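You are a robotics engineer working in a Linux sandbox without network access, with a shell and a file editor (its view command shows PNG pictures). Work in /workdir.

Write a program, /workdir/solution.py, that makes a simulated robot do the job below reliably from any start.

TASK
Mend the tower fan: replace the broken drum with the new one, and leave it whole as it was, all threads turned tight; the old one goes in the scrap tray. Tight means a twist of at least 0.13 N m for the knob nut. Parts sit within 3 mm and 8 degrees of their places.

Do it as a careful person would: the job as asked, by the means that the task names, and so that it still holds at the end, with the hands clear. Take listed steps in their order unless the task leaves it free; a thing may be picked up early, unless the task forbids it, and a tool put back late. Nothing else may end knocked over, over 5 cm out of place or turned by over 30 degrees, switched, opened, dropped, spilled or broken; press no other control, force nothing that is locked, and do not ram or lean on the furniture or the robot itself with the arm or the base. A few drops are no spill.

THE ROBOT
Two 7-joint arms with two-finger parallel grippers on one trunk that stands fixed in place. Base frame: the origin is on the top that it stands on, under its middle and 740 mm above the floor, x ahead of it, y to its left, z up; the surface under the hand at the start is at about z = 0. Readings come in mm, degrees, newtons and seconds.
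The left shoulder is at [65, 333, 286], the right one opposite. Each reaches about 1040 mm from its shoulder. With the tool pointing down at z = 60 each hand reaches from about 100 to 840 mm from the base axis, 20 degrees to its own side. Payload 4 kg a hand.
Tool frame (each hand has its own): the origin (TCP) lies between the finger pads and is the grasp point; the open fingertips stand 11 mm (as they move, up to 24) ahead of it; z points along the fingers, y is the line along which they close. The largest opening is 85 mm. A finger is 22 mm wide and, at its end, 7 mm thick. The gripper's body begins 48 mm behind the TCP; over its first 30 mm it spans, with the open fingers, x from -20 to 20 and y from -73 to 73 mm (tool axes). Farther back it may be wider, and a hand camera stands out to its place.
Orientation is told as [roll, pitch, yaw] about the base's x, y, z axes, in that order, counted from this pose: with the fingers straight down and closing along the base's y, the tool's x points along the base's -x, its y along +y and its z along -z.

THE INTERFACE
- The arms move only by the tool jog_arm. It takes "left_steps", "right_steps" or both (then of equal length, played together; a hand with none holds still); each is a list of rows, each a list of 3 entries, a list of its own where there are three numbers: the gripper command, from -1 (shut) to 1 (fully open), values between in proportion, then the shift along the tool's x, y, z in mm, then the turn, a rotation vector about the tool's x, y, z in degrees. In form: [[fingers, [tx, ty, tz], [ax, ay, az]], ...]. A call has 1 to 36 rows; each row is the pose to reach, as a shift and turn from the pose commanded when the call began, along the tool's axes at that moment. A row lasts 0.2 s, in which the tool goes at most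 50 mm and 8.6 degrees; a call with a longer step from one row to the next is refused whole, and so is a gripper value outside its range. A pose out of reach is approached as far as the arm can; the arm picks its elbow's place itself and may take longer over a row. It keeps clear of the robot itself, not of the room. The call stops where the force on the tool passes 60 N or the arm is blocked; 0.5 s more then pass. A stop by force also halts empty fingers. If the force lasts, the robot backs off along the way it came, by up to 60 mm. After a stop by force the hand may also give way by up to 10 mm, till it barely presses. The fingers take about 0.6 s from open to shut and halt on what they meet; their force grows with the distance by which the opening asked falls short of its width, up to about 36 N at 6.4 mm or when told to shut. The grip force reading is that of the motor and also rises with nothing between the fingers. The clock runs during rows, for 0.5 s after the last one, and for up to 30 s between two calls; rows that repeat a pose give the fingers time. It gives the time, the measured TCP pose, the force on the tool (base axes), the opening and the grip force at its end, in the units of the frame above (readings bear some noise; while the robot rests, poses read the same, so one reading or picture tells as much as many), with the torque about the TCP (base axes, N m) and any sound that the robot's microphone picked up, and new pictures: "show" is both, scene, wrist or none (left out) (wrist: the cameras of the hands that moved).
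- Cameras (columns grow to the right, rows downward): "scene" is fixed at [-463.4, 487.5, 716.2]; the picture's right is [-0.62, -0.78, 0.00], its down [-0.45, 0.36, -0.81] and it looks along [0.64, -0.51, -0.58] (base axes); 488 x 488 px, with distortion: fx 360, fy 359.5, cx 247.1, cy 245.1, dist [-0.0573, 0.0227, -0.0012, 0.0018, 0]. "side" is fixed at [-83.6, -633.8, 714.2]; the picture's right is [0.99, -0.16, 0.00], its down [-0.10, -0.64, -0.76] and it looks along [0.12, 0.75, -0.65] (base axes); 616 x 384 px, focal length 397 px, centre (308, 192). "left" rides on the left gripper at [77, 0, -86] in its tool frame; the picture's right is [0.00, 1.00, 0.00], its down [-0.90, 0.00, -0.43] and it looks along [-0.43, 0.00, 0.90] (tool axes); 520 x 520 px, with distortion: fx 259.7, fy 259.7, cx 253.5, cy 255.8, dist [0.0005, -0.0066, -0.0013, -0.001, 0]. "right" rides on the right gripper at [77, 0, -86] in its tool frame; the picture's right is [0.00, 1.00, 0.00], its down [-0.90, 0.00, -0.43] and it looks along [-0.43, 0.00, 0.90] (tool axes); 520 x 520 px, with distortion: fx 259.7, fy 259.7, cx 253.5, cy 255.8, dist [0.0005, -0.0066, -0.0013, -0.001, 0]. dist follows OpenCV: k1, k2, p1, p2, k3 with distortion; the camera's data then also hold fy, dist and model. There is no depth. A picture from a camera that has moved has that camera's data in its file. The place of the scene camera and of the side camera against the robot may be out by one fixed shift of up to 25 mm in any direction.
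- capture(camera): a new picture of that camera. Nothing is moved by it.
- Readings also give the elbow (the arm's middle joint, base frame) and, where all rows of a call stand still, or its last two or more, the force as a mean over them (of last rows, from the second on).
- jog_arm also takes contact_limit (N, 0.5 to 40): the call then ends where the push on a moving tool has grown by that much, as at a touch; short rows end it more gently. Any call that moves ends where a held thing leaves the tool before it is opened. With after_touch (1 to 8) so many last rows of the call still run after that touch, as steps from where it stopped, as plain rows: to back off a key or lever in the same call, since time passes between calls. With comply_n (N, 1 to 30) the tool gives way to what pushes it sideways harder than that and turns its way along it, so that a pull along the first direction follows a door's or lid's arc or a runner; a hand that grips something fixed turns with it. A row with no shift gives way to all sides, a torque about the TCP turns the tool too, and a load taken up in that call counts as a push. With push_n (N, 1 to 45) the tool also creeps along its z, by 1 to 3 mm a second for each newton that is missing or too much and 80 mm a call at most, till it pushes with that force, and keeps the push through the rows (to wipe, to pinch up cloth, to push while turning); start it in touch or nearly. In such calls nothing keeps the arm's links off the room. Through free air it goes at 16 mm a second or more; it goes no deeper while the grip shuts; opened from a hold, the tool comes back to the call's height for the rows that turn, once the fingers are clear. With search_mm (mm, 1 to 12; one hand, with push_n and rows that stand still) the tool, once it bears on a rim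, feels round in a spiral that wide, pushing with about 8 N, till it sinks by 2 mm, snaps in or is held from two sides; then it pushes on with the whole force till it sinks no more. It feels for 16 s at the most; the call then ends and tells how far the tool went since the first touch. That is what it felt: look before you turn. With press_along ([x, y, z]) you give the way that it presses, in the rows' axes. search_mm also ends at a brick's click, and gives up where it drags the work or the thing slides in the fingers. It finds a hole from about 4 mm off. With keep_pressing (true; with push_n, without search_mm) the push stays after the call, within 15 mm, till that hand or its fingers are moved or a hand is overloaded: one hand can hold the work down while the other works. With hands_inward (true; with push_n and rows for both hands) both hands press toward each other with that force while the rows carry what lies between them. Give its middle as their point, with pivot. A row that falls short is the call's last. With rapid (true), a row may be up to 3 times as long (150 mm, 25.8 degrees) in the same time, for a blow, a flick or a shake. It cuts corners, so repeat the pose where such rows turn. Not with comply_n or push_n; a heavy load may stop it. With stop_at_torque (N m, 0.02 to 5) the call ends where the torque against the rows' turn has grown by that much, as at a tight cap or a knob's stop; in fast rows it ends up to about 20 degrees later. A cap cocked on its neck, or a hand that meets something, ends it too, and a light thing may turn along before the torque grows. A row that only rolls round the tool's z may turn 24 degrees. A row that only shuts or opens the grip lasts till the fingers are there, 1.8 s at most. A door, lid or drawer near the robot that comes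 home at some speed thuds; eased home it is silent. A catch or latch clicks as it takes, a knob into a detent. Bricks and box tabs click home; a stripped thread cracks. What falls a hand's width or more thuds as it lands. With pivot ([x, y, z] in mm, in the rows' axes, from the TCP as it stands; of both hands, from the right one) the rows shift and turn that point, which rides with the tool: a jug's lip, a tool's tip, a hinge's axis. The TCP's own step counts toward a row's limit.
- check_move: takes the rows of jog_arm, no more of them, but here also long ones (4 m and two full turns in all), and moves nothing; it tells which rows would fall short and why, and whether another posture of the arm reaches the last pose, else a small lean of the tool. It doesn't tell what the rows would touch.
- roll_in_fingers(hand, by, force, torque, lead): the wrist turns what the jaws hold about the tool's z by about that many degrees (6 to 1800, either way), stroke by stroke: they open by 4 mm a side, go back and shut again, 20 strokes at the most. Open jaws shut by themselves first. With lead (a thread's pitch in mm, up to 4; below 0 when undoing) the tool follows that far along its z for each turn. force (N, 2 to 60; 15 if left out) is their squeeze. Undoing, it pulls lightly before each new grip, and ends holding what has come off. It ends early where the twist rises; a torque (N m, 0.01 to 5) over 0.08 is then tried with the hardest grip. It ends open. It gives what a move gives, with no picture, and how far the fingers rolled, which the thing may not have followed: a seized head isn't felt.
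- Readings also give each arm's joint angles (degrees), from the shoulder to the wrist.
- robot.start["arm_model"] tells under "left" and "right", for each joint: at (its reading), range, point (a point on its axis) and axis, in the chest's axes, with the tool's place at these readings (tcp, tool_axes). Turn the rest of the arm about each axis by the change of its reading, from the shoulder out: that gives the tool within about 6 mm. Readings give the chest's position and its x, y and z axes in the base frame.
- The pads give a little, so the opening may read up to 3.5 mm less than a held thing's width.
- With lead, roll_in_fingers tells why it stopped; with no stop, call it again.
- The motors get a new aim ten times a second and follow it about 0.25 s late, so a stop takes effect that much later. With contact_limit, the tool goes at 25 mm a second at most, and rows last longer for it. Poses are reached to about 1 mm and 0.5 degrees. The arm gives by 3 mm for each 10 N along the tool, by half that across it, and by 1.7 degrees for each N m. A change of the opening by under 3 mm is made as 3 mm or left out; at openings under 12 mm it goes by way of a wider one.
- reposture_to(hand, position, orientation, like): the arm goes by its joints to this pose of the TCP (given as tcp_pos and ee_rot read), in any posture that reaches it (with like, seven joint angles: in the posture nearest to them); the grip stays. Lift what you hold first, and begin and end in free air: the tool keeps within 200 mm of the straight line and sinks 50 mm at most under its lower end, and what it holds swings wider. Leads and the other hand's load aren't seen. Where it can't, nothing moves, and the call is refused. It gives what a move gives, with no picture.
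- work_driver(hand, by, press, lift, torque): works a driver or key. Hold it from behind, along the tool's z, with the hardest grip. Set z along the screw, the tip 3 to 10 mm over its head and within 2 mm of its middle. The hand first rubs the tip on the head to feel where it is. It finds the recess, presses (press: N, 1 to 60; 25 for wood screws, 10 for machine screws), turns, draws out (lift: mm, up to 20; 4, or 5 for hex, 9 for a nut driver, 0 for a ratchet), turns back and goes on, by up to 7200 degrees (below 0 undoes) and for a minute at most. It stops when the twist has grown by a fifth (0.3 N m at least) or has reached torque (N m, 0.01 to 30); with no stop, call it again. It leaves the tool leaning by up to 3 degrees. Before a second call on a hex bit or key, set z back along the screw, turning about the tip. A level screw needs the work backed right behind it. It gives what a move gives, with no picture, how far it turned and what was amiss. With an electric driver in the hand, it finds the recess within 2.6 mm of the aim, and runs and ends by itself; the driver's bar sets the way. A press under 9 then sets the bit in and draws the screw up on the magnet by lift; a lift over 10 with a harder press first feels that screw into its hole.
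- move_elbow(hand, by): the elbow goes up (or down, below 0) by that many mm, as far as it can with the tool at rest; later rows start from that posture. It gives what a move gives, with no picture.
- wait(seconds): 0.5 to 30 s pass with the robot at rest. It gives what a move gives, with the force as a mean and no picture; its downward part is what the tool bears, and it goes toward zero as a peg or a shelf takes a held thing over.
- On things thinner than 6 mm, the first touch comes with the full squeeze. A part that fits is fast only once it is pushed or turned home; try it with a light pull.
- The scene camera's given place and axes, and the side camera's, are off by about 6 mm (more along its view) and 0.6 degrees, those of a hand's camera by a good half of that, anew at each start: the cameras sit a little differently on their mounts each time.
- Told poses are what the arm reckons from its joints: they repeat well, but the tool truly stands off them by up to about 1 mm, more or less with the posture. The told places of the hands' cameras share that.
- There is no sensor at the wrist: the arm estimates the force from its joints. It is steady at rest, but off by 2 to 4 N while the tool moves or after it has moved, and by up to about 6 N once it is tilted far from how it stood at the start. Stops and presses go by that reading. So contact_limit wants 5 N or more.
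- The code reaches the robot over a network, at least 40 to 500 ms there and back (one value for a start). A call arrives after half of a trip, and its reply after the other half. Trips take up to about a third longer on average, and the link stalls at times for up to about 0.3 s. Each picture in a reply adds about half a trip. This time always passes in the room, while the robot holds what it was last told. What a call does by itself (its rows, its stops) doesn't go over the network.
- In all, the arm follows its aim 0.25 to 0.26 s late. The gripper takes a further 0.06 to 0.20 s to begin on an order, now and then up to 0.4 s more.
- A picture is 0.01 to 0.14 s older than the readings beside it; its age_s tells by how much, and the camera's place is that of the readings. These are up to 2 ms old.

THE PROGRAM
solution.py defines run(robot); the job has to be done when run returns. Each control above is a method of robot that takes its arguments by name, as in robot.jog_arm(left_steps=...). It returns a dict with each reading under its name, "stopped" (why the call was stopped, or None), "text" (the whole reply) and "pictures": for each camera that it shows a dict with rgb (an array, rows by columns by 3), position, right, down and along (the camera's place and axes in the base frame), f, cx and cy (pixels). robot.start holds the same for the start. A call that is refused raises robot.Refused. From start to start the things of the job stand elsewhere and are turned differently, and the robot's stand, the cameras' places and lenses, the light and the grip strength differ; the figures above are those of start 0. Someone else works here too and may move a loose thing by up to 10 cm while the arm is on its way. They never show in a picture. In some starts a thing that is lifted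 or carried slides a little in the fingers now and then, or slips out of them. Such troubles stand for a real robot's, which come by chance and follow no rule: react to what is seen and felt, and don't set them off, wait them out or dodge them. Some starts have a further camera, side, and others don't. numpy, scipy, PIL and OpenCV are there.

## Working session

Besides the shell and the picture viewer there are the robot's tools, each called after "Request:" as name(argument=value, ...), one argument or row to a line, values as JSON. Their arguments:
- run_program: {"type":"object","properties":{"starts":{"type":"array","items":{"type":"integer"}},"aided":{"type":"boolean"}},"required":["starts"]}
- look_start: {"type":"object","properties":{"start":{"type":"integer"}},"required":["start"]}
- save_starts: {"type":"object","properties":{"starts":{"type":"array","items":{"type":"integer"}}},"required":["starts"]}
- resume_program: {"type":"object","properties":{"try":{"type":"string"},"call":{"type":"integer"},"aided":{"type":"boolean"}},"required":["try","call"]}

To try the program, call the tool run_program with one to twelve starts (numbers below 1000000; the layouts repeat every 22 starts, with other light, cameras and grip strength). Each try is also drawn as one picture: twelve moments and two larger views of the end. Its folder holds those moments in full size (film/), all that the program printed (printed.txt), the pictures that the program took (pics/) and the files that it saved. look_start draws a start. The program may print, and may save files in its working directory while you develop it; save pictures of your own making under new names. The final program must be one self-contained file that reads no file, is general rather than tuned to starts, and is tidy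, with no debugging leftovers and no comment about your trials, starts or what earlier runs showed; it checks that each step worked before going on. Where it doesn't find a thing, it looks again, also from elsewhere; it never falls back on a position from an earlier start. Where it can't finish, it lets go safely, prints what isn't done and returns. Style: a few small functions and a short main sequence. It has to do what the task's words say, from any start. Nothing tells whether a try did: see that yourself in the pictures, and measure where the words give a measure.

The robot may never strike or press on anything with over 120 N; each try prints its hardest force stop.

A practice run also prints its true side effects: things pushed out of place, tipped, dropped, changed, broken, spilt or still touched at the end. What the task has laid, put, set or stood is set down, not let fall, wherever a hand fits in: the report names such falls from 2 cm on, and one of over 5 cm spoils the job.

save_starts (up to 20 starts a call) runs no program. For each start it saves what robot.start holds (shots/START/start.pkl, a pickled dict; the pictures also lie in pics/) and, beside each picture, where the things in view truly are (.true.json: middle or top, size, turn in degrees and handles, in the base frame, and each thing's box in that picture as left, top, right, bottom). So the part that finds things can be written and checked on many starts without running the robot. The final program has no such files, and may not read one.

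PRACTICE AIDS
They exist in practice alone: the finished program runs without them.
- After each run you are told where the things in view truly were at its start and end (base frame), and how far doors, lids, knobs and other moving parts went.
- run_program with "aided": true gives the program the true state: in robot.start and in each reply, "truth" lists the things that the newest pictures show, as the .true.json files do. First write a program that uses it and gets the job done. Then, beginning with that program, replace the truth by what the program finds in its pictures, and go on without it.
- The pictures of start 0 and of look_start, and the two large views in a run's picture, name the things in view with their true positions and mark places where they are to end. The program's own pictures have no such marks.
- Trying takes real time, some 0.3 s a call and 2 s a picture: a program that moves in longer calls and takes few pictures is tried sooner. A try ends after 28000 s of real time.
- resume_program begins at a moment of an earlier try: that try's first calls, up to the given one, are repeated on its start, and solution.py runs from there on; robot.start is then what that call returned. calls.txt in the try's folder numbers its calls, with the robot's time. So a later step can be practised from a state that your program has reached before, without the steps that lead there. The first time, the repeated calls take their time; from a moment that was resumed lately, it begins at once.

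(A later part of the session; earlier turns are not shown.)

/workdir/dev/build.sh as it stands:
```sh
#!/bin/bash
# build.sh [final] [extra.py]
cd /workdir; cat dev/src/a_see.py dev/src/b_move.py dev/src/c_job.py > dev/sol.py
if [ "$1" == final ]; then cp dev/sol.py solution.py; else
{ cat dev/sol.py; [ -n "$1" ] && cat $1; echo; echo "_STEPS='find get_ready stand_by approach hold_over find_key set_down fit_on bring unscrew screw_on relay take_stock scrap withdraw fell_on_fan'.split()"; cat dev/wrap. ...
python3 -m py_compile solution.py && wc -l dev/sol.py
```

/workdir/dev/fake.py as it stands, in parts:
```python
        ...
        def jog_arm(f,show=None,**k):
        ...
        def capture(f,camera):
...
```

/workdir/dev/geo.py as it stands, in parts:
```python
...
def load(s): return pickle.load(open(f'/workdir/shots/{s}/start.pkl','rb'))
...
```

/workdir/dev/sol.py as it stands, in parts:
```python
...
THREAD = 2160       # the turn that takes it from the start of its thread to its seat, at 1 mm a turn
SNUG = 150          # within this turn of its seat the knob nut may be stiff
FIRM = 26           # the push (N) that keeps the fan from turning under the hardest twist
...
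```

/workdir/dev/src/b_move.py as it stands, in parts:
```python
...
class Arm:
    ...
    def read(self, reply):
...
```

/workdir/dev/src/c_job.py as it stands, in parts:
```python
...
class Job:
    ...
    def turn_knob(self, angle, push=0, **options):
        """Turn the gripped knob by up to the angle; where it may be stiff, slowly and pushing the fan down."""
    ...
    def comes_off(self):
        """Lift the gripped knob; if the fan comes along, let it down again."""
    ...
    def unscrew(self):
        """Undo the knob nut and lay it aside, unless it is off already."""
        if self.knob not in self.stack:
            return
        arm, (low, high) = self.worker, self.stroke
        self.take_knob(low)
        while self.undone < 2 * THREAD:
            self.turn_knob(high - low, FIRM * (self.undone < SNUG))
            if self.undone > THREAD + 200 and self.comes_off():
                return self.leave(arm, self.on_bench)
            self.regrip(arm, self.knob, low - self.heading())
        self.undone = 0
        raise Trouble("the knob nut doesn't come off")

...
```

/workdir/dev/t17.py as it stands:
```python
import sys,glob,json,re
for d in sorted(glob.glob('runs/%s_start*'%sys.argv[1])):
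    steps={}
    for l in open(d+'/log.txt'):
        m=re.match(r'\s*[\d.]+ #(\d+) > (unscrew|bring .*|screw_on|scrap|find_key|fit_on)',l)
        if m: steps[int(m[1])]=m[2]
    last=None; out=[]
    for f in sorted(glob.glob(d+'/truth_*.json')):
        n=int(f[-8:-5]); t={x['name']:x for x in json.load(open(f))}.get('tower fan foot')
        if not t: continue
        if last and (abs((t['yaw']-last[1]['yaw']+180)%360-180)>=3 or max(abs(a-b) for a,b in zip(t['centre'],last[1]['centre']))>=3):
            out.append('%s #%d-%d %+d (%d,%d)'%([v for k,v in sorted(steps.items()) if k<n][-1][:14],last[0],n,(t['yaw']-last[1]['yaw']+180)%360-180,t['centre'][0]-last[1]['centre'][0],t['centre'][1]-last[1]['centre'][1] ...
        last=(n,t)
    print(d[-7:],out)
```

```bash
cd /workdir; grep -nE "#(8[3-9]|9[0-3]) " runs/036_start126/log.txt | cut -c1-250; python3 - <<'E'
import json,glob,re
for f in sorted(glob.glob('runs/036_start126/truth_0[89]*.json')):
    print(f,[(t['name'][:6],t['centre'],t['yaw'],t['tilt']) for t in json.load(open(f)) if t['name'] in('tower fan foot','knob nut','top plate','louvre sleeve')])
# last strokes before comes_off in all runs with logs
for d in sorted(glob.glob('runs/03[0-6]_start*')):
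    try: L=open(d+'/log.txt').read().split('\n')
    except: continue
    S=[]
    for l in L:
        if '= comes_off' in l:
            print(d[5:],S[-4:],l.split('comes_off')[1][:22]); S=[]
        m=re.search(r"jog_ . (\d+) \{'push_n': 9\} \(\[.*?\], \[.*?, .*?, (.*?)\]\) -> \[.*?, .*?, (.*?)\].*Tz (\S+)",l)
        if m: S.append((float(m[2]),float(m[3]),float(m[4])))
E
```

```text
122: 187.4 #83    jog_ r 1  ([0.0, -0.6, 2.0], [0.0, 0.0, -0.0]) -> [214.3, 74.8, 171.2] [-0.1, 0.0, 94.7] F [-0.8, 0.4, 0.7] Tz -0.1 w 44.9 q [80, 25, 15, 101, -8, 54, -147]  ['head pan, tilt: [12.1, 68.8]']
123: 188.4 #84    jog_ r 1  ([0.0, 0.0, 0.0], [0.0, 0.0, 0.0]) -> [213.6, 75.7, 171.7] [-0.1, 0.0, 94.7] F [-2.5, -0.1, 1.9] Tz -0.1 w 31.3 q [80, 26, 15, 101, -8, 54, -147]  ['head pan, tilt: [12.1, 68.8]']
124: 196.8 #85    jog_ r 24 {'push_n': 9} ([0.0, 0.0, 0.0], [0.0, 0.0, -300.0]) -> [213.4, 75.9, 162.0] [0.0, 0.0, 34.3] F [-0.3, 0.4, 8.6] Tz -0.56 w 31.6 q [31, 41, -62, 100, 40, 64, 108]  ['head pan, tilt: [12.1, 68.8]']
125: 196.8 #86    capture right
126: 196.8 #86    fit [('fan', '[214.6, 75.7, 0.0] y83.1 t0.0', 0.7)] 
127: 196.8 #86 = weigh fan 0.54 cpu 0.1
128: 196.8 #86 = sight fan True [214.6, 75.7, 0.0] y83.1 t0.0 TRUE [215.0, 77.0] z0.0 y-6.0 t0 cpu 0.1
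129: 196.8 #87    capture right
130: 196.8 #87    fit [('knob nut', '[213.6, 75.4, 144.0] y83.1 t0.0', 0.62)] 
131: 196.8 #87 = hold knob nut [213.6, 75.4, 144.0] y83.1 t0.0 inhand [0.1, -0.5, 18.0] y131.2 t0.0 TRUE [215.0, 77.0] z144.0 y62.0 t0 cpu 0.1
132: 199.7 #88    jog_ r 6  ([0.0, -0.0, -28.9], [0.0, 0.0, 0.0]) -> [213.8, 75.0, 187.6] [0.0, -0.1, 34.9] F [-0.2, 0.8, 1.6] Tz -0.12 w 31.6 q [30, 39, -64, 98, 38, 67, 110]  ['head pan, tilt: [12.1, 68.8]']
133: 199.7 #89    capture right
134: 199.7 #89    fit [('knob nut', '[214.0, 74.5, 170.0] y83.7 t0.1', 0.49)] 
135: 199.7 #89 = watch_slide knob nut [214.0, 74.5, 169.6] y83.7 t0.1 inhand [0.1, -0.5, 18.0] y131.2 t0.0 TRUE [215.0, 76.0] z170.0 y62.0 t0 cpu 0.1
136: 199.7 #89    fit [('top plate', '[214.1, 74.8, 124.2] y83.1 t0.0', 0.57)] 
137: 199.7 #89    fit [('top plate', '[211.0, 74.0, 147.1] y83.1 t0.0', 0.23)] 
138: 199.7 #89 = comes_off True undone 2160 cpu 0.6
139: 199.7 #89 > hold_over right on_bench
140: 199.7 #89 = route right 7 rows to [51.0, 424.0, 68.0, 140.0, 0.0] cost [0.3, 0.1, 0.0] z [195, 146, 68] cpu 0.7
141: 205.3 #91    jog_ r 7  ([-48.7, -124.8, 119.3], [0.0, 0.0, 24.0]) -> [325.9, -0.0, 68.8] [0.0, 0.1, 11.2] F [-0.4, 0.0, 1.7] Tz 0.07 w 31.6 q [19, 46, -49, 108, 46, 49, 98]  ['head pan, tilt: [12.1, 68.8]']
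142: 207.2 #92    move r 0 {'by': 250}  -> [325.7, -0.0, 68.8] [-0.1, 0.2, 11.4] F [-1.4, 1.0, 1.5] Tz -0.1 w 31.6 q [38, 36, -19, 109, 18, 38, 124]  ['right hand out of reach, approached as far as the arm can: row 1', 'head pan, tilt: [12.1, 68.8]']
143: 207.2 #93    capture right
144: 207.2 #93    fit [('knob nut', '[325.6, -0.6, 51.2] y60.2 t0.2', 0.58)] 
145: 207.2 #93 = watch_slide knob nut [325.6, -0.6, 50.8] y60.2 t0.2 inhand [0.1, -0.5, 18.0] y131.2 t0.0 TRUE [327.0, 0.0] z51.0 y39.0 t0 cpu 0.1
146: 207.2 #93 > set_down right 
runs/036_start126/truth_086.json [('tower ', [215.0, 77.0, 74.0], -6.0, 0), ('louvre', [215.0, 76.0, 75.0], -6.0, 0), ('top pl', [215.0, 76.0, 131.0], 60.0, 0), ('knob n', [215.0, 77.0, 153.0], 62.0, 0)]
runs/036_start126/truth_087.json [('tower ', [215.0, 77.0, 74.0], -6.0, 0), ('louvre', [215.0, 76.0, 75.0], -6.0, 0), ('top pl', [215.0, 76.0, 131.0], 60.0, 0), ('knob n', [215.0, 77.0, 153.0], 62.0, 0)]
runs/036_start126/truth_089.json [('tower ', [215.0, 76.0, 74.0], -6.0, 0), ('louvre', [215.0, 76.0, 75.0], -5.0, 0), ('top pl', [215.0, 75.0, 131.0], 61.0, 0), ('knob n', [215.0, 76.0, 179.0], 62.0, 0)]
runs/036_start126/truth_093.json [('tower ', [215.0, 76.0, 74.0], -6.0, 0), ('louvre', [215.0, 76.0, 75.0], -5.0, 0), ('top pl', [215.0, 75.0, 131.0], 61.0, 0), ('knob n', [327.0, 0.0, 60.0], 39.0, 0)]
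runs/036_start126/truth_096.json [('tower ', [215.0, 76.0, 74.0], -6.0, 0), ('louvre', [215.0, 76.0, 75.0], -5.0, 0), ('top pl', [215.0, 75.0, 131.0], 61.0, 0), ('knob n', [326.0, 1.0, 15.0], 38.0, 0)]
runs/036_start126/truth_098.json [('tower ', [215.0, 76.0, 74.0], -6.0, 0), ('louvre', [215.0, 76.0, 75.0], -5.0, 0), ('top pl', [215.0, 75.0, 131.0], 61.0, 0), ('knob n', [326.0, 1.0, 15.0], 38.0, 0)]
030_start1007 [(-300.0, 170.3, 0.12), (-300.0, 170.7, 0.25), (-300.0, 171.8, 0.29), (-300.0, 170.8, 0.1)]  True undone 2160 cpu 
030_start103 [(-300.0, 170.6, 0.12), (-300.0, 171.2, 0.06), (-300.0, 171.1, 0.17), (-300.0, 171.4, 0.23)]  True undone 2160 cpu 
030_start104 [(-300.0, 169.8, 0.07), (-300.0, 170.7, 0.02), (-300.0, 172.1, -0.02), (-300.0, 171.6, 0.07)]  True undone 2160 cpu 
030_start105 [(-300.0, 168.9, 0.0), (-300.0, 170.2, -0.06), (-300.0, 170.9, 0.08), (-300.0, 170.4, -0.03)]  True undone 2160 cpu 
030_start106 [(-150.0, 170.8, -0.04), (-150.0, 170.4, -0.05), (-150.0, 171.4, -0.07), (-150.0, 170.5, 0.06)]  True undone 2160 cpu 
030_start107 [(-300.0, 170.9, 0.0), (-300.0, 171.5, -0.02), (-300.0, 171.6, -0.06), (-300.0, 172.1, 0.0)]  True undone 2160 cpu 
030_start108 [(-120.0, 171.0, 0.08), (-120.0, 171.0, 0.01), (-120.0, 171.0, -0.05), (-120.0, 171.4, 0.1)]  True undone 2160 cpu 
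030_start109 [(-150.0, 170.7, 0.06), (-150.0, 171.4, 0.03), (-150.0, 171.4, 0.02), (-150.0, 171.2, -0.04)]  True undone 2160 cpu 
030_start55 [(-300.0, 171.2, 0.18), (-300.0, 170.6, 0.0), (-300.0, 172.3, 0.09), (-300.0, 171.5, 0.11)]  True undone 2160 cpu 
030_start86 [(-300.0, 170.3, -0.04), (-300.0, 169.9, -0.01), (-300.0, 171.3, -0.05), (-300.0, 170.9, -0.02)]  True undone 2160 cpu 
030_start90 [(-300.0, 169.8, 0.14), (-300.0, 170.9, 0.06), (-300.0, 171.0, -0.02), (-300.0, 171.4, 0.08)]  True undone 2160 cpu 
030_start99 [(-300.0, 170.4, -0.04), (-300.0, 170.9, 0.09), (-300.0, 171.8, -0.01), (-300.0, 171.4, -0.13)]  True undone 2160 cpu 
031_start1007 [(-300.0, 170.7, 0.13), (-300.0, 171.1, 0.25), (-300.0, 171.0, 0.18), (-300.0, 171.5, 0.01)]  True undone 2160 cpu 
031_start104 [(-300.0, 170.5, 0.07), (-300.0, 170.5, 0.04), (-300.0, 171.8, -0.05), (-300.0, 170.9, 0.05)]  True undone 2160 cpu 
031_start105 [(-300.0, 169.6, 0.12), (-300.0, 170.2, 0.04), (-300.0, 171.3, 0.05), (-300.0, 170.9, 0.03)]  True undone 2160 cpu 
031_start108 [(-120.0, 171.6, -0.01), (-120.0, 171.5, 0.08), (-120.0, 171.9, -0.01), (-120.0, 171.5, -0.03)]  True undone 2160 cpu 
031_start55 [(-300.0, 170.0, -0.03), (-300.0, 170.6, -0.03), (-300.0, 172.0, 0.0), (-300.0, 171.4, 0.02)]  True undone 2160 cpu 
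031_start86 [(-300.0, 169.7, 0.02), (-300.0, 170.6, -0.04), (-300.0, 170.8, -0.05), (-300.0, 170.9, 0.09)]  True undone 2160 cpu 
031_start90 [(-300.0, 169.1, 0.1), (-300.0, 170.9, 0.18), (-300.0, 171.4, 0.03), (-300.0, 171.1, 0.12)]  True undone 2160 cpu 
031_start99 [(-300.0, 169.6, -0.19), (-300.0, 170.3, -0.01), (-300.0, 171.7, -0.01), (-300.0, 171.4, -0.09)]  True undone 2160 cpu 
032_start100 [(-180.0, 170.3, -0.16), (-180.0, 171.7, -0.14), (-180.0, 171.8, -0.06), (-180.0, 171.1, -0.07)]  True undone 2160 cpu 
032_start102 [(-300.0, 169.7, -0.11), (-300.0, 171.1, -0.06), (-300.0, 171.3, -0.1), (-300.0, 170.8, -0.13)]  True undone 2160 cpu 
032_start91 [(-300.0, 170.2, -0.1), (-300.0, 171.7, -0.1), (-300.0, 172.5, -0.17), (-300.0, 172.4, -0.09)]  True undone 2160 cpu 
032_start93 [(-300.0, 170.3, -0.03), (-300.0, 170.3, -0.08), (-300.0, 171.0, 0.07), (-300.0, 171.7, -0.16)]  True undone 2160 cpu 
032_start95 [(-150.0, 170.6, 0.04), (-150.0, 170.4, 0.01), (-150.0, 171.1, -0.07), (-150.0, 171.5, -0.05)]  True undone 2160 cpu 
032_start97 [(-300.0, 170.7, 0.01), (-300.0, 171.7, 0.09), (-300.0, 171.4, -0.08), (-300.0, 171.3, -0.12)]  True undone 2160 cpu 
034_start115 [(-300.0, 169.8, -0.08), (-300.0, 171.1, -0.16), (-300.0, 171.3, -0.16), (-300.0, 172.0, -0.19)]  True undone 2160 cpu 
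036_start116 [(-300.0, 171.0, -0.02), (-300.0, 171.1, 0.08), (-300.0, 172.9, -0.05), (-300.0, 171.6, 0.02)]  True undone 2160 cpu 
036_start122 [(-300.0, 170.3, -0.17), (-300.0, 171.0, -0.15), (-300.0, 171.2, -0.11), (-300.0, 170.9, -0.14)]  True undone 2160 cpu 
036_start123 [(-300.0, 170.3, 0.04), (-300.0, 170.8, 0.06), (-300.0, 171.0, 0.14), (-300.0, 171.6, 0.09)]  True undone 2160 cpu 
036_start124 [(-300.0, 169.4, -0.01), (-300.0, 169.9, 0.07), (-300.0, 170.9, -0.13), (-300.0, 170.6, 0.08)]  True undone 2160 cpu 
036_start125 [(-300.0, 170.6, 0.16), (-300.0, 170.2, -0.21), (-300.0, 171.6, 0.01), (-300.0, 171.0, 0.01)]  True undone 2160 cpu 
036_start126 [(-300.0, 169.6, -0.04), (-300.0, 170.8, -0.19), (-300.0, 171.4, -0.03), (-300.0, 162.0, -0.56)]  True undone 2160 cpu 
036_start127 [(-180.0, 171.2, -0.03), (-180.0, 171.1, -0.12), (-180.0, 171.3, 0.2), (-180.0, 172.3, -0.01)]  True undone 2160 cpu 
036_start128 [(-150.0, 171.5, -0.14), (-150.0, 171.6, -0.29), (-150.0, 171.1, -0.06), (-150.0, 171.6, -0.18)]  True undone 2160 cpu 
036_start129 [(-300.0, 170.2, -0.11), (-300.0, 170.3, -0.14), (-300.0, 171.7, -0.13), (-300.0, 171.4, 0.02)]  True undone 2160 cpu 
036_start130 [(-120.0, 170.7, -0.12), (-120.0, 171.5, -0.21), (-120.0, 170.8, -0.01), (-120.0, 170.7, 0.18)]  True undone 2160 cpu 
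036_start131 [(-150.0, 170.3, -0.12), (-150.0, 171.7, -0.04), (-150.0, 170.9, -0.06), (-150.0, 171.0, -0.02)]  True undone 2160 cpu 
036_start138 [(-300.0, 169.0, -0.2), (-300.0, 170.9, -0.08), (-300.0, 171.3, -0.21), (-300.0, 170.8, -0.21)]  True undone 2160 cpu 
```

```bash
cd /workdir; cat > solution.py <<'E'
import numpy as np
def show(robot, tag):
    r = robot.capture(camera="right")
    print(tag, [(t["name"][:5], t["centre"], t["yaw"], t["tilt"]) for t in r["truth"] if t["name"] in ("tower fan foot", "knob nut", "top plate")])
def run(robot):
    rows = [[-1, [0, 0, 0], [0, 0, -300 * s]] for s in np.linspace(0, 1, 25)[1:]]
    r = robot.jog_arm(right_steps=rows, push_n=9, stop_at_torque=0.3, show="none")
    print(r["right_tcp_pos"], r["right_ee_rot"], r["right_force"], r["right_wrist_torque"], r["stopped"], r["time"])
    show(robot, "after")
E
```

```text
(no output)
```

Request:
resume_program(
  try="036_start126",
  call=84,
  aided=true,
)

```text
start 126: the program ran to its end; ended at 190 s after 2 calls; force stops 0; side effects: tw knob is still touched; picture: runs/039_start126/film.png
truly, at the start (base frame, mm): tower fan foot middle [214.0, 76.0, 74.0], turned -106.0 degrees; drum middle [95.0, 201.0, 45.0], turned -176.0 degrees; louvre sleeve middle [214.0, 76.0, 75.0], turned -106.0 degrees; top plate middle [214.0, 76.0, 131.0], turned -106.0 degrees; knob nut middle [214.0, 76.0, 147.0], turned -106.0 degrees; broken drum middle [214.0, 76.0, 76.0], turned -106.0 degrees; scrap tray top [205.0, -119.0, 4.0], turned 133.0 degrees; tower fan leaflet middle [522.0, 94.0, 133.0], turned -89.0 degrees; scrap tray middle [205.0, -119.0, 14.0], turned 133.0 degrees; blower drum carton middle [500.0, -320.0, 55.0], turned -88.0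 degrees
truly, at the end (base frame, mm): tower fan foot middle [214.0, 77.0, 74.0], turned -80.0 degrees; drum middle [95.0, 201.0, 45.0], turned -176.0 degrees; louvre sleeve middle [215.0, 77.0, 75.0], turned -79.0 degrees; top plate middle [215.0, 77.0, 131.0], turned -15.0 degrees; knob nut middle [214.0, 77.0, 153.0], turned -14.0 degrees; broken drum middle [215.0, 77.0, 76.0], turned -81.0 degrees; scrap tray top [205.0, -119.0, 4.0], turned 133.0 degrees; scrap tray middle [205.0, -119.0, 14.0], turned 133.0 degrees; tower fan leaflet middle [522.0, 94.0, 133.0], turned -89.0 degrees
[214.6, 76.1, 169.9] [-0.1, -0.1, 123.0] [0.6, 1.3, 2.0] [-0.33, 0.16, -0.18] stopped in row 3 (right hand): the torque grew by the amount asked; the commanded pose is now the measured one 190.2
after [('tower', [214.0, 77.0, 74.0], -80.0, 0), ('top p', [215.0, 77.0, 131.0], -15.0, 0), ('knob ', [214.0, 77.0, 153.0], -14.0, 0)]
```

```bash
cd /workdir; cp -r dev/src dev/src_036; python3 - <<'E'
p='dev/src/c_job.py'; s=open(p).read()
old='''            self.turn_knob(high - low, FIRM * (self.undone < SNUG))
            if self.undone > THREAD + 200 and self.comes_off():
'''
new='''            guard = {"stop_at_torque": 0.3} if self.undone > THREAD - 360 else {}     # off its thread it may jam
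            jammed = self.turn_knob(high - low, FIRM * (self.undone < SNUG), **guard)
            if self.undone > THREAD + (0 if jammed else 200) and self.comes_off():
'''
assert old in s
open(p,'w').write(s.replace(old,new))
E
awk 'length>118' dev/src/*.py; dev/build.sh
```

```text
1242 dev/sol.py
```

Request:
run_program(
  starts=[126,128,105],
  aided=true,
)

```text
start 126: the program ran to its end; ended at 555 s after 313 calls; force stops 0; side effects: none; picture: runs/040_start126/film.png
truly, at the start (base frame, mm): tower fan foot middle [214.0, 76.0, 74.0], turned -106.0 degrees; drum middle [95.0, 201.0, 45.0], turned -176.0 degrees; louvre sleeve middle [214.0, 76.0, 75.0], turned -106.0 degrees; top plate middle [214.0, 76.0, 131.0], turned -106.0 degrees; knob nut middle [214.0, 76.0, 147.0], turned -106.0 degrees; broken drum middle [214.0, 76.0, 76.0], turned -106.0 degrees; scrap tray top [205.0, -119.0, 4.0], turned 133.0 degrees; tower fan leaflet middle [522.0, 94.0, 133.0], turned -89.0 degrees; scrap tray middle [205.0, -119.0, 14.0], turned 133.0 degrees; blower drum carton middle [500.0, -320.0, 55.0], turned -88.0 degrees
truly, at the end (base frame, mm): tower fan foot middle [212.0, 76.0, 74.0], turned -102.0 degrees; drum middle [212.0, 76.0, 76.0], turned 162.0 degrees; louvre sleeve middle [212.0, 76.0, 75.0], turned -102.0 degrees; top plate middle [212.0, 75.0, 131.0], turned -43.0 degrees; knob nut middle [212.0, 76.0, 147.0], turned -105.0 degrees; broken drum middle [206.0, -119.0, 49.0], turned -116.0 degrees; scrap tray top [205.0, -119.0, 4.0], turned 133.0 degrees; blower drum carton middle [500.0, -320.0, 55.0], turned -88.0 degrees; tower fan leaflet middle [522.0, 94.0, 133.0], turned -89.0 degrees; scrap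 tray middle [205.0, -119.0, 14.0], turned 133.0 degrees
Trouble: the sleeve isn't where it was

start 128: the program ran to its end; ended at 669 s after 446 calls; force stops 0; side effects: none; picture: runs/040_start128/film.png
truly, at the start (base frame, mm): tower fan foot middle [121.0, 190.0, 74.0], turned -73.0 degrees; drum middle [237.0, -66.0, 45.0], turned -129.0 degrees; louvre sleeve middle [121.0, 190.0, 75.0], turned -73.0 degrees; top plate middle [121.0, 190.0, 131.0], turned -73.0 degrees; knob nut middle [121.0, 190.0, 147.0], turned -73.0 degrees; scrap tray top [66.0, -174.0, 4.0], turned -93.0 degrees; tower fan leaflet middle [488.0, 170.0, 133.0], turned -89.0 degrees
truly, at the end (base frame, mm): tower fan foot middle [123.0, 191.0, 74.0], turned -75.0 degrees; drum middle [123.0, 191.0, 76.0], turned -105.0 degrees; louvre sleeve middle [123.0, 191.0, 75.0], turned -74.0 degrees; top plate middle [123.0, 192.0, 131.0], turned 49.0 degrees; knob nut middle [123.0, 191.0, 147.0], turned 152.0 degrees; broken drum middle [67.0, -174.0, 49.0], turned -72.0 degrees; scrap tray top [66.0, -174.0, 4.0], turned -93.0 degrees; tower fan leaflet middle [488.0, 170.0, 133.0], turned -89.0 degrees; blower drum carton middle [500.0, -320.0, 55.0], turned -88.0 degrees; scrap tray middle [66.0, -174.0, 14.0], turned -93.0 degrees
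Trouble: the knob nut isn't where it was

start 105: the program ran to its end; ended at 626 s after 336 calls; force stops 0; side effects: none; picture: runs/040_start105/film.png
truly, at the start (base frame, mm): tower fan foot middle [226.0, 71.0, 74.0], turned -96.0 degrees; drum middle [72.0, 221.0, 45.0], turned -9.0 degrees; louvre sleeve middle [226.0, 71.0, 75.0], turned -96.0 degrees; top plate middle [226.0, 71.0, 131.0], turned -96.0 degrees; knob nut middle [226.0, 71.0, 147.0], turned -96.0 degrees; broken drum middle [226.0, 71.0, 76.0], turned -96.0 degrees; scrap tray top [112.0, -158.0, 4.0], turned -61.0 degrees; tower fan leaflet middle [420.0, 230.0, 133.0], turned -97.0 degrees
truly, at the end (base frame, mm): tower fan foot middle [227.0, 69.0, 74.0], turned -95.0 degrees; drum middle [227.0, 69.0, 76.0], turned -24.0 degrees; louvre sleeve middle [227.0, 69.0, 75.0], turned -96.0 degrees; top plate middle [227.0, 70.0, 131.0], turned -22.0 degrees; knob nut middle [227.0, 69.0, 147.0], turned -75.0 degrees; broken drum middle [111.0, -157.0, 49.0], turned 158.0 degrees; scrap tray top [112.0, -158.0, 4.0], turned -61.0 degrees; blower drum carton middle [500.0, -320.0, 55.0], turned -88.0 degrees; scrap tray middle [112.0, -158.0, 14.0], turned -61.0 degrees; tower fan leaflet middle [420.0, 230.0, 133.0], turned -97.0 degrees
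Trouble: the sleeve isn't where it was
```

```bash
cd /workdir; dev/kn 040 126 70 95 | grep -E "push|contact"; dev/kn 040 128 100 160 | grep -E "sat" | head; dev/kn 040 105 60 100 | grep sat; grep -h "comes_off" runs/040_*/log.txt; python3 dev/t17.py 040; for s in 126 128 105; do grep -B12 -m1 "TROUBLE" runs/040_start$s/log.txt | grep -E "sight|TROUBLE|>" | cut -c1-200; done
```

```text
#74 n24 {'push_n': 9} turn -300.0 z 171.3 yaw 34.9 Fz 9.3 T -0.08
#80 n24 {'push_n': 9, 'sat': 0.3} turn -300.0 z 171.8 yaw 34.9 Fz 10.4 T -0.16
#86 n24 {'push_n': 9, 'sat': 0.3} turn -300.0 z 171.7 yaw 34.4 Fz 9.9 T -0.13
#121 n12 {'push_n': 9, 'sat': 0.3} turn -150.0 z 170.7 yaw 122.5 Fz -0.1 T -0.07
#127 n12 {'push_n': 9, 'sat': 0.3} turn -150.0 z 171.8 yaw -101.6 Fz 10.3 T -0.07
#133 n12 {'push_n': 9, 'sat': 0.3} turn -150.0 z 171.9 yaw -101.5 Fz 10.0 T 0.03
#139 n12 {'push_n': 9, 'sat': 0.3} turn -150.0 z 171.5 yaw -101.3 Fz 9.3 T -0.23
#77 n24 {'push_n': 9, 'sat': 0.3} turn -300.0 z 171.7 yaw 32.4 Fz 9.0 T -0.11
#83 n24 {'push_n': 9, 'sat': 0.3} turn -300.0 z 170.7 yaw 32.4 Fz 11.8 T -0.08
 207.8 #87 = comes_off True undone 2160 cpu 0.5
 196.5 #90 = comes_off True undone 2160 cpu 0.6
 251.4 #143 = comes_off True undone 2160 cpu 0.4
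tart105 ['unscrew #32-84 +4 (1,0)', 'fit_on #265-330 -4 (0,-2)']
tart126 ['unscrew #34-87 +5 (1,0)', 'fit_on #243-307 -1 (-3,0)']
tart128 []
 319.8 #184    jog_ l 8  ([-189.0, 212.1, 0.5], [0.0, 0.0, -30.0]) -> [189.4, 687.1, 390.2] [0.0, 0.3, 160.2] F [0.2, 0.3, -0.6] Tz -0.12 w 85.3 q [-41, 9, 36, 82, -6, 90, 97]  ['head pan, tilt: [12.1
 320.6 #185    move l 0 {'by': 250}  -> [189.9, 686.9, 390.2] [0.1, 0.1, 160.1] F [0.6, 0.0, -0.7] Tz -0.14 w 85.3 q [-41, 10, 36, 82, -6, 90, 97]  ['left hand out of reach, approached as far as the a
 323.5 #187    jog_ r 7  ([-67.2, 217.2, 18.3], [0.0, 0.0, -12.0]) -> [249.8, 300.1, 167.4] [-0.1, -0.1, 19.9] F [0.4, 1.3, 0.2] Tz -0.15 w 82.3 q [69, 56, -12, 43, 10, 82, 122]  ['head pan, tilt: [12
 323.5 #188 = sight sleeve True [314.0, 291.1, 0.0] y80.0 t0.0 TRUE [316.0, 293.0] z0.0 y-99.0 t0 cpu 0.4
 323.5 #188 ! TROUBLE in approach the sleeve isn't where it was
 445.2 #298    jog_ r 9 {'contact_limit': 8} ([0.1, -0.0, 41.0], [-0.0, 0.0, -0.0]) -> [250.6, 124.6, 31.0] [0.0, -0.1, -140.2] F [0.5, 0.3, 0.5] Tz -0.01 w 55.6 q [61, 45, -10, 96, 11, 40, -36]  
 446.0 #299    jog_ r 1  ([0.4, 0.2, 3.8], [-0.0, 0.0, -0.0]) -> [252.1, 124.2, 27.9] [0.0, 0.0, -139.7] F [-0.1, 1.6, 0.5] Tz 0.14 w 55.6 q [61, 46, -10, 96, 11, 39, -36]  
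 446.7 #300    jog_ r 1  ([0.0, -0.3, 0.1], [-0.0, 0.0, 0.0]) -> [251.5, 125.1, 27.6] [0.0, 0.0, -139.7] F [-1.9, 0.8, 1.0] Tz 0.2 w 55.6 q [61, 46, -10, 96, 11, 39, -36]  
 448.1 #302    jog_ r 3  ([-0.0, 0.1, -70.0], [0.0, 0.0, 0.0]) -> [251.6, 124.7, 98.4] [-0.1, 0.3, -140.2] F [-0.8, 1.2, -2.6] Tz -0.3 w 55.6 q [60, 39, -11, 94, 9, 48, -35]  
 448.1 #303 = sight knob nut True [276.0, 161.9, 0.0] y0.0 t0.0 TRUE [275.0, 163.0] z0.0 y169.0 t0 cpu 0.1
 448.1 #303 ! TROUBLE in approach the knob nut isn't where it was
 368.8 #201    jog_ r 1  ([-0.1, 0.0, 3.9], [0.0, -0.0, 0.0]) -> [251.4, -78.7, 98.0] [0.1, 0.0, 20.1] F [0.5, 0.6, 0.7] Tz -0.05 w 82.4 q [45, 22, -9, 127, 6, 31, 141]  
 370.4 #203    jog_ r 3  ([-0.1, 0.1, -70.0], [0.0, -0.0, 0.0]) -> [251.9, -78.6, 168.5] [0.2, -0.1, 20.0] F [0.4, -0.6, -0.3] Tz 0.08 w 82.8 q [42, 13, -12, 122, 3, 46, 144]  
 370.4 #204 = sight sleeve True [291.3, -149.3, 0.0] y-20.0 t0.0 TRUE [293.0, -148.0] z0.0 y-109.0 t0 cpu 0.4
 370.4 #204 ! TROUBLE in approach the sleeve isn't where it was
```

```bash
cd /workdir; dev/build.sh final; cp -r dev/src dev/src_041; md5sum solution.py; grep -nE "open\(|truth|print" solution.py
```

```text
1242 dev/sol.py
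160d7fd768328a165749a2628ca1e703  solution.py
1207:                print("Trouble:", trouble)
1238:        print("Not done:", ", ".join(step[0] for step in steps))
1242:        print("The hands may not be clear:", trouble)
```

Request:
run_program(
  starts=[140,141,142,143,144,145,146,147,148,149,150,151],
)

```text
start 140: the program ran to its end; ended at 675 s after 405 calls; force stops 0; side effects: none; picture: runs/041_start140/film.png
truly, at the start (base frame, mm): tower fan foot middle [20.0, 174.0, 74.0], turned -26.0 degrees; drum middle [183.0, 160.0, 45.0], turned 169.0 degrees; louvre sleeve middle [20.0, 174.0, 75.0], turned -26.0 degrees; top plate middle [20.0, 174.0, 131.0], turned -26.0 degrees; knob nut middle [20.0, 174.0, 147.0], turned -26.0 degrees; scrap tray top [206.0, -147.0, 4.0], turned -76.0 degrees; tower fan leaflet middle [440.0, 206.0, 133.0], turned -109.0 degrees; scrap tray middle [206.0, -147.0, 14.0], turned -76.0 degrees
truly, at the end (base frame, mm): tower fan foot middle [16.0, 175.0, 74.0], turned -27.0 degrees; drum middle [15.0, 176.0, 76.0], turned -169.0 degrees; louvre sleeve middle [15.0, 176.0, 75.0], turned -29.0 degrees; top plate middle [15.0, 176.0, 131.0], turned -27.0 degrees; knob nut middle [16.0, 175.0, 147.0], turned 113.0 degrees; broken drum middle [218.0, -145.0, 49.0], turned -67.0 degrees; scrap tray top [206.0, -147.0, 4.0], turned -76.0 degrees; scrap tray middle [206.0, -147.0, 14.0], turned -76.0 degrees; blower drum carton middle [500.0, -320.0, 55.0], turned -88.0 degrees
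Trouble: the sleeve isn't where it was

start 141: the program ran to its end; ended at 578 s after 353 calls; force stops 0; side effects: none; picture: runs/041_start141/film.png
truly, at the start (base frame, mm): tower fan foot middle [145.0, 55.0, 74.0], turned 73.0 degrees; drum middle [147.0, 165.0, 45.0], turned -61.0 degrees; louvre sleeve middle [145.0, 55.0, 75.0], turned 73.0 degrees; top plate middle [145.0, 55.0, 131.0], turned 73.0 degrees; knob nut middle [145.0, 55.0, 147.0], turned 73.0 degrees; scrap tray top [0.0, 172.0, 4.0], turned -87.0 degrees
truly, at the end (base frame, mm): tower fan foot middle [145.0, 55.0, 74.0], turned 77.0 degrees; drum middle [145.0, 55.0, 76.0], turned -63.0 degrees; louvre sleeve middle [146.0, 54.0, 75.0], turned 78.0 degrees; top plate middle [146.0, 49.0, 148.0], turned 161.0 degrees; knob nut middle [225.0, 249.0, 9.0], turned 67.0 degrees; broken drum middle [1.0, 174.0, 49.0], turned 163.0 degrees; scrap tray top [0.0, 172.0, 4.0], turned -87.0 degrees; scrap tray middle [0.0, 172.0, 14.0], turned -87.0 degrees
Trouble: the top plate has slipped out of the fingers
Trouble: the top plate isn't where it was
Trouble: the top plate is not to be found
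Trouble: the top plate is not to be found
Trouble: the top plate is not to be found
Trouble: the top plate is not to be found
Not done: put back the top plate, screw the knob nut tight, check the scrap tray

start 142: the program ran to its end; ended at 653 s after 346 calls; force stops 0; side effects: none; picture: runs/041_start142/film.png
truly, at the start (base frame, mm): tower fan foot middle [192.0, -202.0, 74.0], turned -36.0 degrees; drum middle [227.0, -377.0, 45.0], turned 25.0 degrees; louvre sleeve middle [192.0, -202.0, 75.0], turned -36.0 degrees; top plate middle [192.0, -202.0, 131.0], turned -36.0 degrees; knob nut middle [192.0, -202.0, 147.0], turned -36.0 degrees; scrap tray top [33.0, -544.0, 4.0], turned -112.0 degrees; tower fan leaflet middle [510.0, -263.0, 133.0], turned -93.0 degrees; blower drum carton middle [500.0, -720.0, 55.0], turned -88.0 degrees
truly, at the end (base frame, mm): tower fan foot middle [195.0, -203.0, 74.0], turned -33.0 degrees; drum middle [196.0, -203.0, 76.0], turned -19.0 degrees; louvre sleeve middle [196.0, -204.0, 75.0], turned -32.0 degrees; top plate middle [195.0, -203.0, 131.0], turned 34.0 degrees; knob nut middle [195.0, -203.0, 147.0], turned -37.0 degrees; broken drum middle [33.0, -547.0, 49.0], turned -151.0 degrees; scrap tray top [33.0, -544.0, 4.0], turned -112.0 degrees; blower drum carton middle [500.0, -720.0, 55.0], turned -88.0 degrees; scrap tray middle [33.0, -544.0, 14.0], turned -112.0 degrees; tower fan leaflet middle [510.0, -263.0, 133.0], turned -93.0 degrees

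start 143: the program ran to its end; ended at 668 s after 325 calls; force stops 0; side effects: none; picture: runs/041_start143/film.png
truly, at the start (base frame, mm): tower fan foot middle [86.0, -91.0, 74.0], turned -30.0 degrees; drum middle [186.0, -181.0, 45.0], turned 158.0 degrees; louvre sleeve middle [86.0, -91.0, 75.0], turned -30.0 degrees; top plate middle [86.0, -91.0, 131.0], turned -30.0 degrees; knob nut middle [86.0, -91.0, 147.0], turned -30.0 degrees; scrap tray top [395.0, -453.0, 4.0], turned -16.0 degrees; scrap tray middle [395.0, -453.0, 14.0], turned -16.0 degrees; tower fan leaflet middle [230.0, 29.0, 133.0], turned -45.0 degrees; blower drum carton middle [721.0, -297.0, 55.0], turned -43.0 degrees
truly, at the end (base frame, mm): tower fan foot middle [90.0, -89.0, 74.0], turned -30.0 degrees; drum middle [90.0, -88.0, 76.0], turned 129.0 degrees; louvre sleeve middle [91.0, -88.0, 75.0], turned -30.0 degrees; top plate middle [91.0, -88.0, 131.0], turned 7.0 degrees; knob nut middle [90.0, -89.0, 147.0], turned -83.0 degrees; broken drum middle [396.0, -453.0, 49.0], turned -45.0 degrees; scrap tray top [395.0, -453.0, 4.0], turned -16.0 degrees; tower fan leaflet middle [230.0, 29.0, 133.0], turned -45.0 degrees; scrap tray middle [395.0, -453.0, 14.0], turned -16.0 degrees; blower drum carton middle [721.0, -297.0, 55.0], turned -43.0 degrees

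start 144: the program ran to its end; ended at 669 s after 400 calls; force stops 0; side effects: none; picture: runs/041_start144/film.png
truly, at the start (base frame, mm): tower fan foot middle [202.0, 230.0, 74.0], turned -88.0 degrees; drum middle [91.0, 241.0, 45.0], turned -2.0 degrees; louvre sleeve middle [202.0, 230.0, 75.0], turned -88.0 degrees; top plate middle [202.0, 230.0, 131.0], turned -88.0 degrees; knob nut middle [202.0, 230.0, 147.0], turned -88.0 degrees; broken drum middle [202.0, 230.0, 76.0], turned -88.0 degrees; scrap tray top [181.0, -162.0, 4.0], turned -87.0 degrees; tower fan leaflet middle [464.0, 138.0, 133.0], turned -83.0 degrees
truly, at the end (base frame, mm): tower fan foot middle [203.0, 231.0, 74.0], turned -91.0 degrees; louvre sleeve middle [203.0, 230.0, 75.0], turned -91.0 degrees; top plate middle [204.0, 231.0, 131.0], turned -90.0 degrees; knob nut middle [203.0, 231.0, 147.0], turned -145.0 degrees; broken drum middle [192.0, -137.0, 49.0], turned -108.0 degrees; scrap tray top [181.0, -162.0, 4.0], turned -87.0 degrees; scrap tray middle [181.0, -162.0, 14.0], turned -87.0 degrees
Trouble: the top plate has slipped out of the fingers

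start 145: the program ran to its end; ended at 644 s after 323 calls; force stops 0; side effects: none; picture: runs/041_start145/film.png
truly, at the start (base frame, mm): tower fan foot middle [321.0, -248.0, 74.0], turned -28.0 degrees; drum middle [187.0, -312.0, 45.0], turned 82.0 degrees; louvre sleeve middle [321.0, -248.0, 75.0], turned -28.0 degrees; top plate middle [321.0, -248.0, 131.0], turned -28.0 degrees; knob nut middle [321.0, -248.0, 147.0], turned -28.0 degrees; broken drum middle [321.0, -248.0, 76.0], turned -28.0 degrees; scrap tray top [260.0, -516.0, 4.0], turned -142.0 degrees; tower fan leaflet middle [520.0, -195.0, 133.0], turned -89.0 degrees; scrap tray middle [260.0, -516.0, 14.0], turned -142.0 degrees; blower drum carton middle [500.0, -720.0, 55.0], turned -88.0 degrees
truly, at the end (base frame, mm): tower fan foot middle [323.0, -250.0, 74.0], turned -29.0 degrees; drum middle [323.0, -250.0, 76.0], turned 96.0 degrees; louvre sleeve middle [323.0, -250.0, 75.0], turned -28.0 degrees; top plate middle [322.0, -250.0, 131.0], turned -30.0 degrees; knob nut middle [323.0, -250.0, 147.0], turned -26.0 degrees; broken drum middle [260.0, -516.0, 49.0], turned -132.0 degrees; scrap tray top [260.0, -516.0, 4.0], turned -142.0 degrees; tower fan leaflet middle [520.0, -195.0, 133.0], turned -89.0 degrees

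start 146: the program ran to its end; ended at 603 s after 322 calls; force stops 0; side effects: none; picture: runs/041_start146/film.png
truly, at the start (base frame, mm): tower fan foot middle [218.0, -180.0, 74.0], turned -155.0 degrees; drum middle [184.0, -336.0, 45.0], turned -39.0 degrees; louvre sleeve middle [218.0, -180.0, 75.0], turned -155.0 degrees; top plate middle [218.0, -180.0, 131.0], turned -155.0 degrees; knob nut middle [218.0, -180.0, 147.0], turned -155.0 degrees; broken drum middle [218.0, -180.0, 76.0], turned -155.0 degrees; scrap tray top [146.0, -603.0, 4.0], turned -61.0 degrees; tower fan leaflet middle [420.0, -341.0, 133.0], turned -87.0 degrees; blower drum carton middle [500.0, -720.0, 55.0], turned -88.0 degrees
truly, at the end (base frame, mm): tower fan foot middle [218.0, -181.0, 74.0], turned -155.0 degrees; drum middle [219.0, -181.0, 76.0], turned -34.0 degrees; louvre sleeve middle [218.0, -182.0, 75.0], turned -154.0 degrees; top plate middle [218.0, -182.0, 131.0], turned -82.0 degrees; knob nut middle [218.0, -181.0, 147.0], turned -155.0 degrees; broken drum middle [146.0, -603.0, 49.0], turned 39.0 degrees; scrap tray top [146.0, -603.0, 4.0], turned -61.0 degrees; scrap tray middle [146.0, -603.0, 14.0], turned -61.0 degrees; tower fan leaflet middle [420.0, -341.0, 133.0], turned -87.0 degrees

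start 147: the program ran to its end; ended at 583 s after 316 calls; force stops 0; side effects: none; picture: runs/041_start147/film.png
truly, at the start (base frame, mm): tower fan foot middle [231.0, 73.0, 74.0], turned -95.0 degrees; drum middle [86.0, 120.0, 45.0], turned 171.0 degrees; louvre sleeve middle [231.0, 73.0, 75.0], turned -95.0 degrees; top plate middle [231.0, 73.0, 131.0], turned -95.0 degrees; knob nut middle [231.0, 73.0, 147.0], turned -95.0 degrees; broken drum middle [231.0, 73.0, 76.0], turned -95.0 degrees; scrap tray top [50.0, -163.0, 4.0], turned -84.0 degrees; tower fan leaflet middle [414.0, 306.0, 133.0], turned -90.0 degrees; blower drum carton middle [450.0, -270.0, 55.0], turned -88.0 degrees
truly, at the end (base frame, mm): tower fan foot middle [231.0, 76.0, 74.0], turned -99.0 degrees; drum middle [231.0, 76.0, 76.0], turned -177.0 degrees; louvre sleeve middle [230.0, 76.0, 75.0], turned -98.0 degrees; top plate middle [230.0, 75.0, 131.0], turned -73.0 degrees; knob nut middle [231.0, 76.0, 147.0], turned -65.0 degrees; broken drum middle [51.0, -163.0, 49.0], turned -175.0 degrees; scrap tray top [50.0, -163.0, 4.0], turned -84.0 degrees; blower drum carton middle [450.0, -270.0, 55.0], turned -88.0 degrees; scrap tray middle [50.0, -163.0, 14.0], turned -84.0 degrees; tower fan leaflet middle [414.0, 306.0, 133.0], turned -90.0 degrees

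start 148: the program ran to its end; ended at 697 s after 301 calls; force stops 0; side effects: none; picture: runs/041_start148/film.png
truly, at the start (base frame, mm): tower fan foot middle [214.0, 76.0, 74.0], turned -106.0 degrees; drum middle [95.0, 201.0, 45.0], turned -176.0 degrees; louvre sleeve middle [214.0, 76.0, 75.0], turned -106.0 degrees; top plate middle [214.0, 76.0, 131.0], turned -106.0 degrees; knob nut middle [214.0, 76.0, 147.0], turned -106.0 degrees; broken drum middle [214.0, 76.0, 76.0], turned -106.0 degrees; scrap tray top [205.0, -119.0, 4.0], turned 133.0 degrees; tower fan leaflet middle [522.0, 94.0, 133.0], turned -89.0 degrees; blower drum carton middle [500.0, -320.0, 55.0], turned -88.0 degrees; scrap tray middle [205.0, -119.0, 14.0], turned 133.0 degrees
truly, at the end (base frame, mm): tower fan foot middle [215.0, 76.0, 74.0], turned -112.0 degrees; drum middle [215.0, 75.0, 76.0], turned 162.0 degrees; louvre sleeve middle [215.0, 76.0, 75.0], turned -111.0 degrees; top plate middle [215.0, 76.0, 131.0], turned -39.0 degrees; knob nut middle [215.0, 76.0, 147.0], turned -108.0 degrees; broken drum middle [205.0, -119.0, 49.0], turned -117.0 degrees; scrap tray top [205.0, -119.0, 4.0], turned 133.0 degrees; blower drum carton middle [500.0, -320.0, 55.0], turned -88.0 degrees; tower fan leaflet middle [522.0, 94.0, 133.0], turned -89.0 degrees; scrap tray middle [205.0, -119.0, 14.0], turned 133.0 degrees
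Trouble: the knob nut isn't where it was

start 149: the program ran to its end; ended at 725 s after 394 calls; force stops 0; side effects: none; picture: runs/041_start149/film.png
truly, at the start (base frame, mm): tower fan foot middle [226.0, 71.0, 74.0], turned -96.0 degrees; drum middle [72.0, 221.0, 45.0], turned -9.0 degrees; louvre sleeve middle [226.0, 71.0, 75.0], turned -96.0 degrees; top plate middle [226.0, 71.0, 131.0], turned -96.0 degrees; knob nut middle [226.0, 71.0, 147.0], turned -96.0 degrees; broken drum middle [226.0, 71.0, 76.0], turned -96.0 degrees; scrap tray top [112.0, -158.0, 4.0], turned -61.0 degrees; tower fan leaflet middle [420.0, 230.0, 133.0], turned -97.0 degrees; blower drum carton middle [500.0, -320.0, 55.0], turned -88.0 degrees; scrap tray middle [112.0, -158.0, 14.0], turned -61.0 degrees
truly, at the end (base frame, mm): tower fan foot middle [228.0, 71.0, 74.0], turned -102.0 degrees; drum middle [228.0, 71.0, 76.0], turned -16.0 degrees; louvre sleeve middle [227.0, 72.0, 75.0], turned -102.0 degrees; top plate middle [227.0, 72.0, 131.0], turned -43.0 degrees; knob nut middle [228.0, 71.0, 147.0], turned -157.0 degrees; broken drum middle [111.0, -157.0, 49.0], turned 153.0 degrees; scrap tray top [112.0, -158.0, 4.0], turned -61.0 degrees; tower fan leaflet middle [420.0, 230.0, 133.0], turned -97.0 degrees; blower drum carton middle [500.0, -320.0, 55.0], turned -88.0 degrees; scrap tray middle [112.0, -158.0, 14.0], turned -61.0 degrees

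start 150: the program ran to its end; ended at 705 s after 427 calls; force stops 0; side effects: none; picture: runs/041_start150/film.png
truly, at the start (base frame, mm): tower fan foot middle [121.0, 190.0, 74.0], turned -73.0 degrees; drum middle [237.0, -66.0, 45.0], turned -129.0 degrees; louvre sleeve middle [121.0, 190.0, 75.0], turned -73.0 degrees; top plate middle [121.0, 190.0, 131.0], turned -73.0 degrees; knob nut middle [121.0, 190.0, 147.0], turned -73.0 degrees; scrap tray top [66.0, -174.0, 4.0], turned -93.0 degrees; tower fan leaflet middle [488.0, 170.0, 133.0], turned -89.0 degrees
truly, at the end (base frame, mm): tower fan foot middle [122.0, 187.0, 74.0], turned -73.0 degrees; drum middle [122.0, 187.0, 76.0], turned -102.0 degrees; louvre sleeve middle [122.0, 186.0, 75.0], turned -71.0 degrees; top plate middle [122.0, 187.0, 131.0], turned 71.0 degrees; knob nut middle [122.0, 187.0, 147.0], turned 116.0 degrees; broken drum middle [67.0, -174.0, 49.0], turned -70.0 degrees; scrap tray top [66.0, -174.0, 4.0], turned -93.0 degrees; scrap tray middle [66.0, -174.0, 14.0], turned -93.0 degrees; blower drum carton middle [500.0, -320.0, 55.0], turned -88.0 degrees

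start 151: the program ran to its end; ended at 678 s after 318 calls; force stops 0; side effects: none; picture: runs/041_start151/film.png
truly, at the start (base frame, mm): tower fan foot middle [107.0, 136.0, 74.0], turned -80.0 degrees; drum middle [156.0, 35.0, 45.0], turned -92.0 degrees; louvre sleeve middle [107.0, 136.0, 75.0], turned -80.0 degrees; top plate middle [107.0, 136.0, 131.0], turned -80.0 degrees; knob nut middle [107.0, 136.0, 147.0], turned -80.0 degrees; scrap tray top [148.0, -104.0, 4.0], turned -73.0 degrees; tower fan leaflet middle [418.0, 215.0, 133.0], turned -102.0 degrees
truly, at the end (base frame, mm): tower fan foot middle [107.0, 140.0, 74.0], turned -75.0 degrees; drum middle [108.0, 140.0, 76.0], turned -88.0 degrees; louvre sleeve middle [108.0, 140.0, 75.0], turned -74.0 degrees; top plate middle [108.0, 140.0, 131.0], turned -7.0 degrees; knob nut middle [107.0, 140.0, 147.0], turned -101.0 degrees; broken drum middle [147.0, -104.0, 49.0], turned -94.0 degrees; scrap tray top [148.0, -104.0, 4.0], turned -73.0 degrees; scrap tray middle [148.0, -104.0, 14.0], turned -73.0 degrees; blower drum carton middle [500.0, -320.0, 55.0], turned -88.0 degrees; tower fan leaflet middle [418.0, 215.0, 133.0], turned -102.0 degrees
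```

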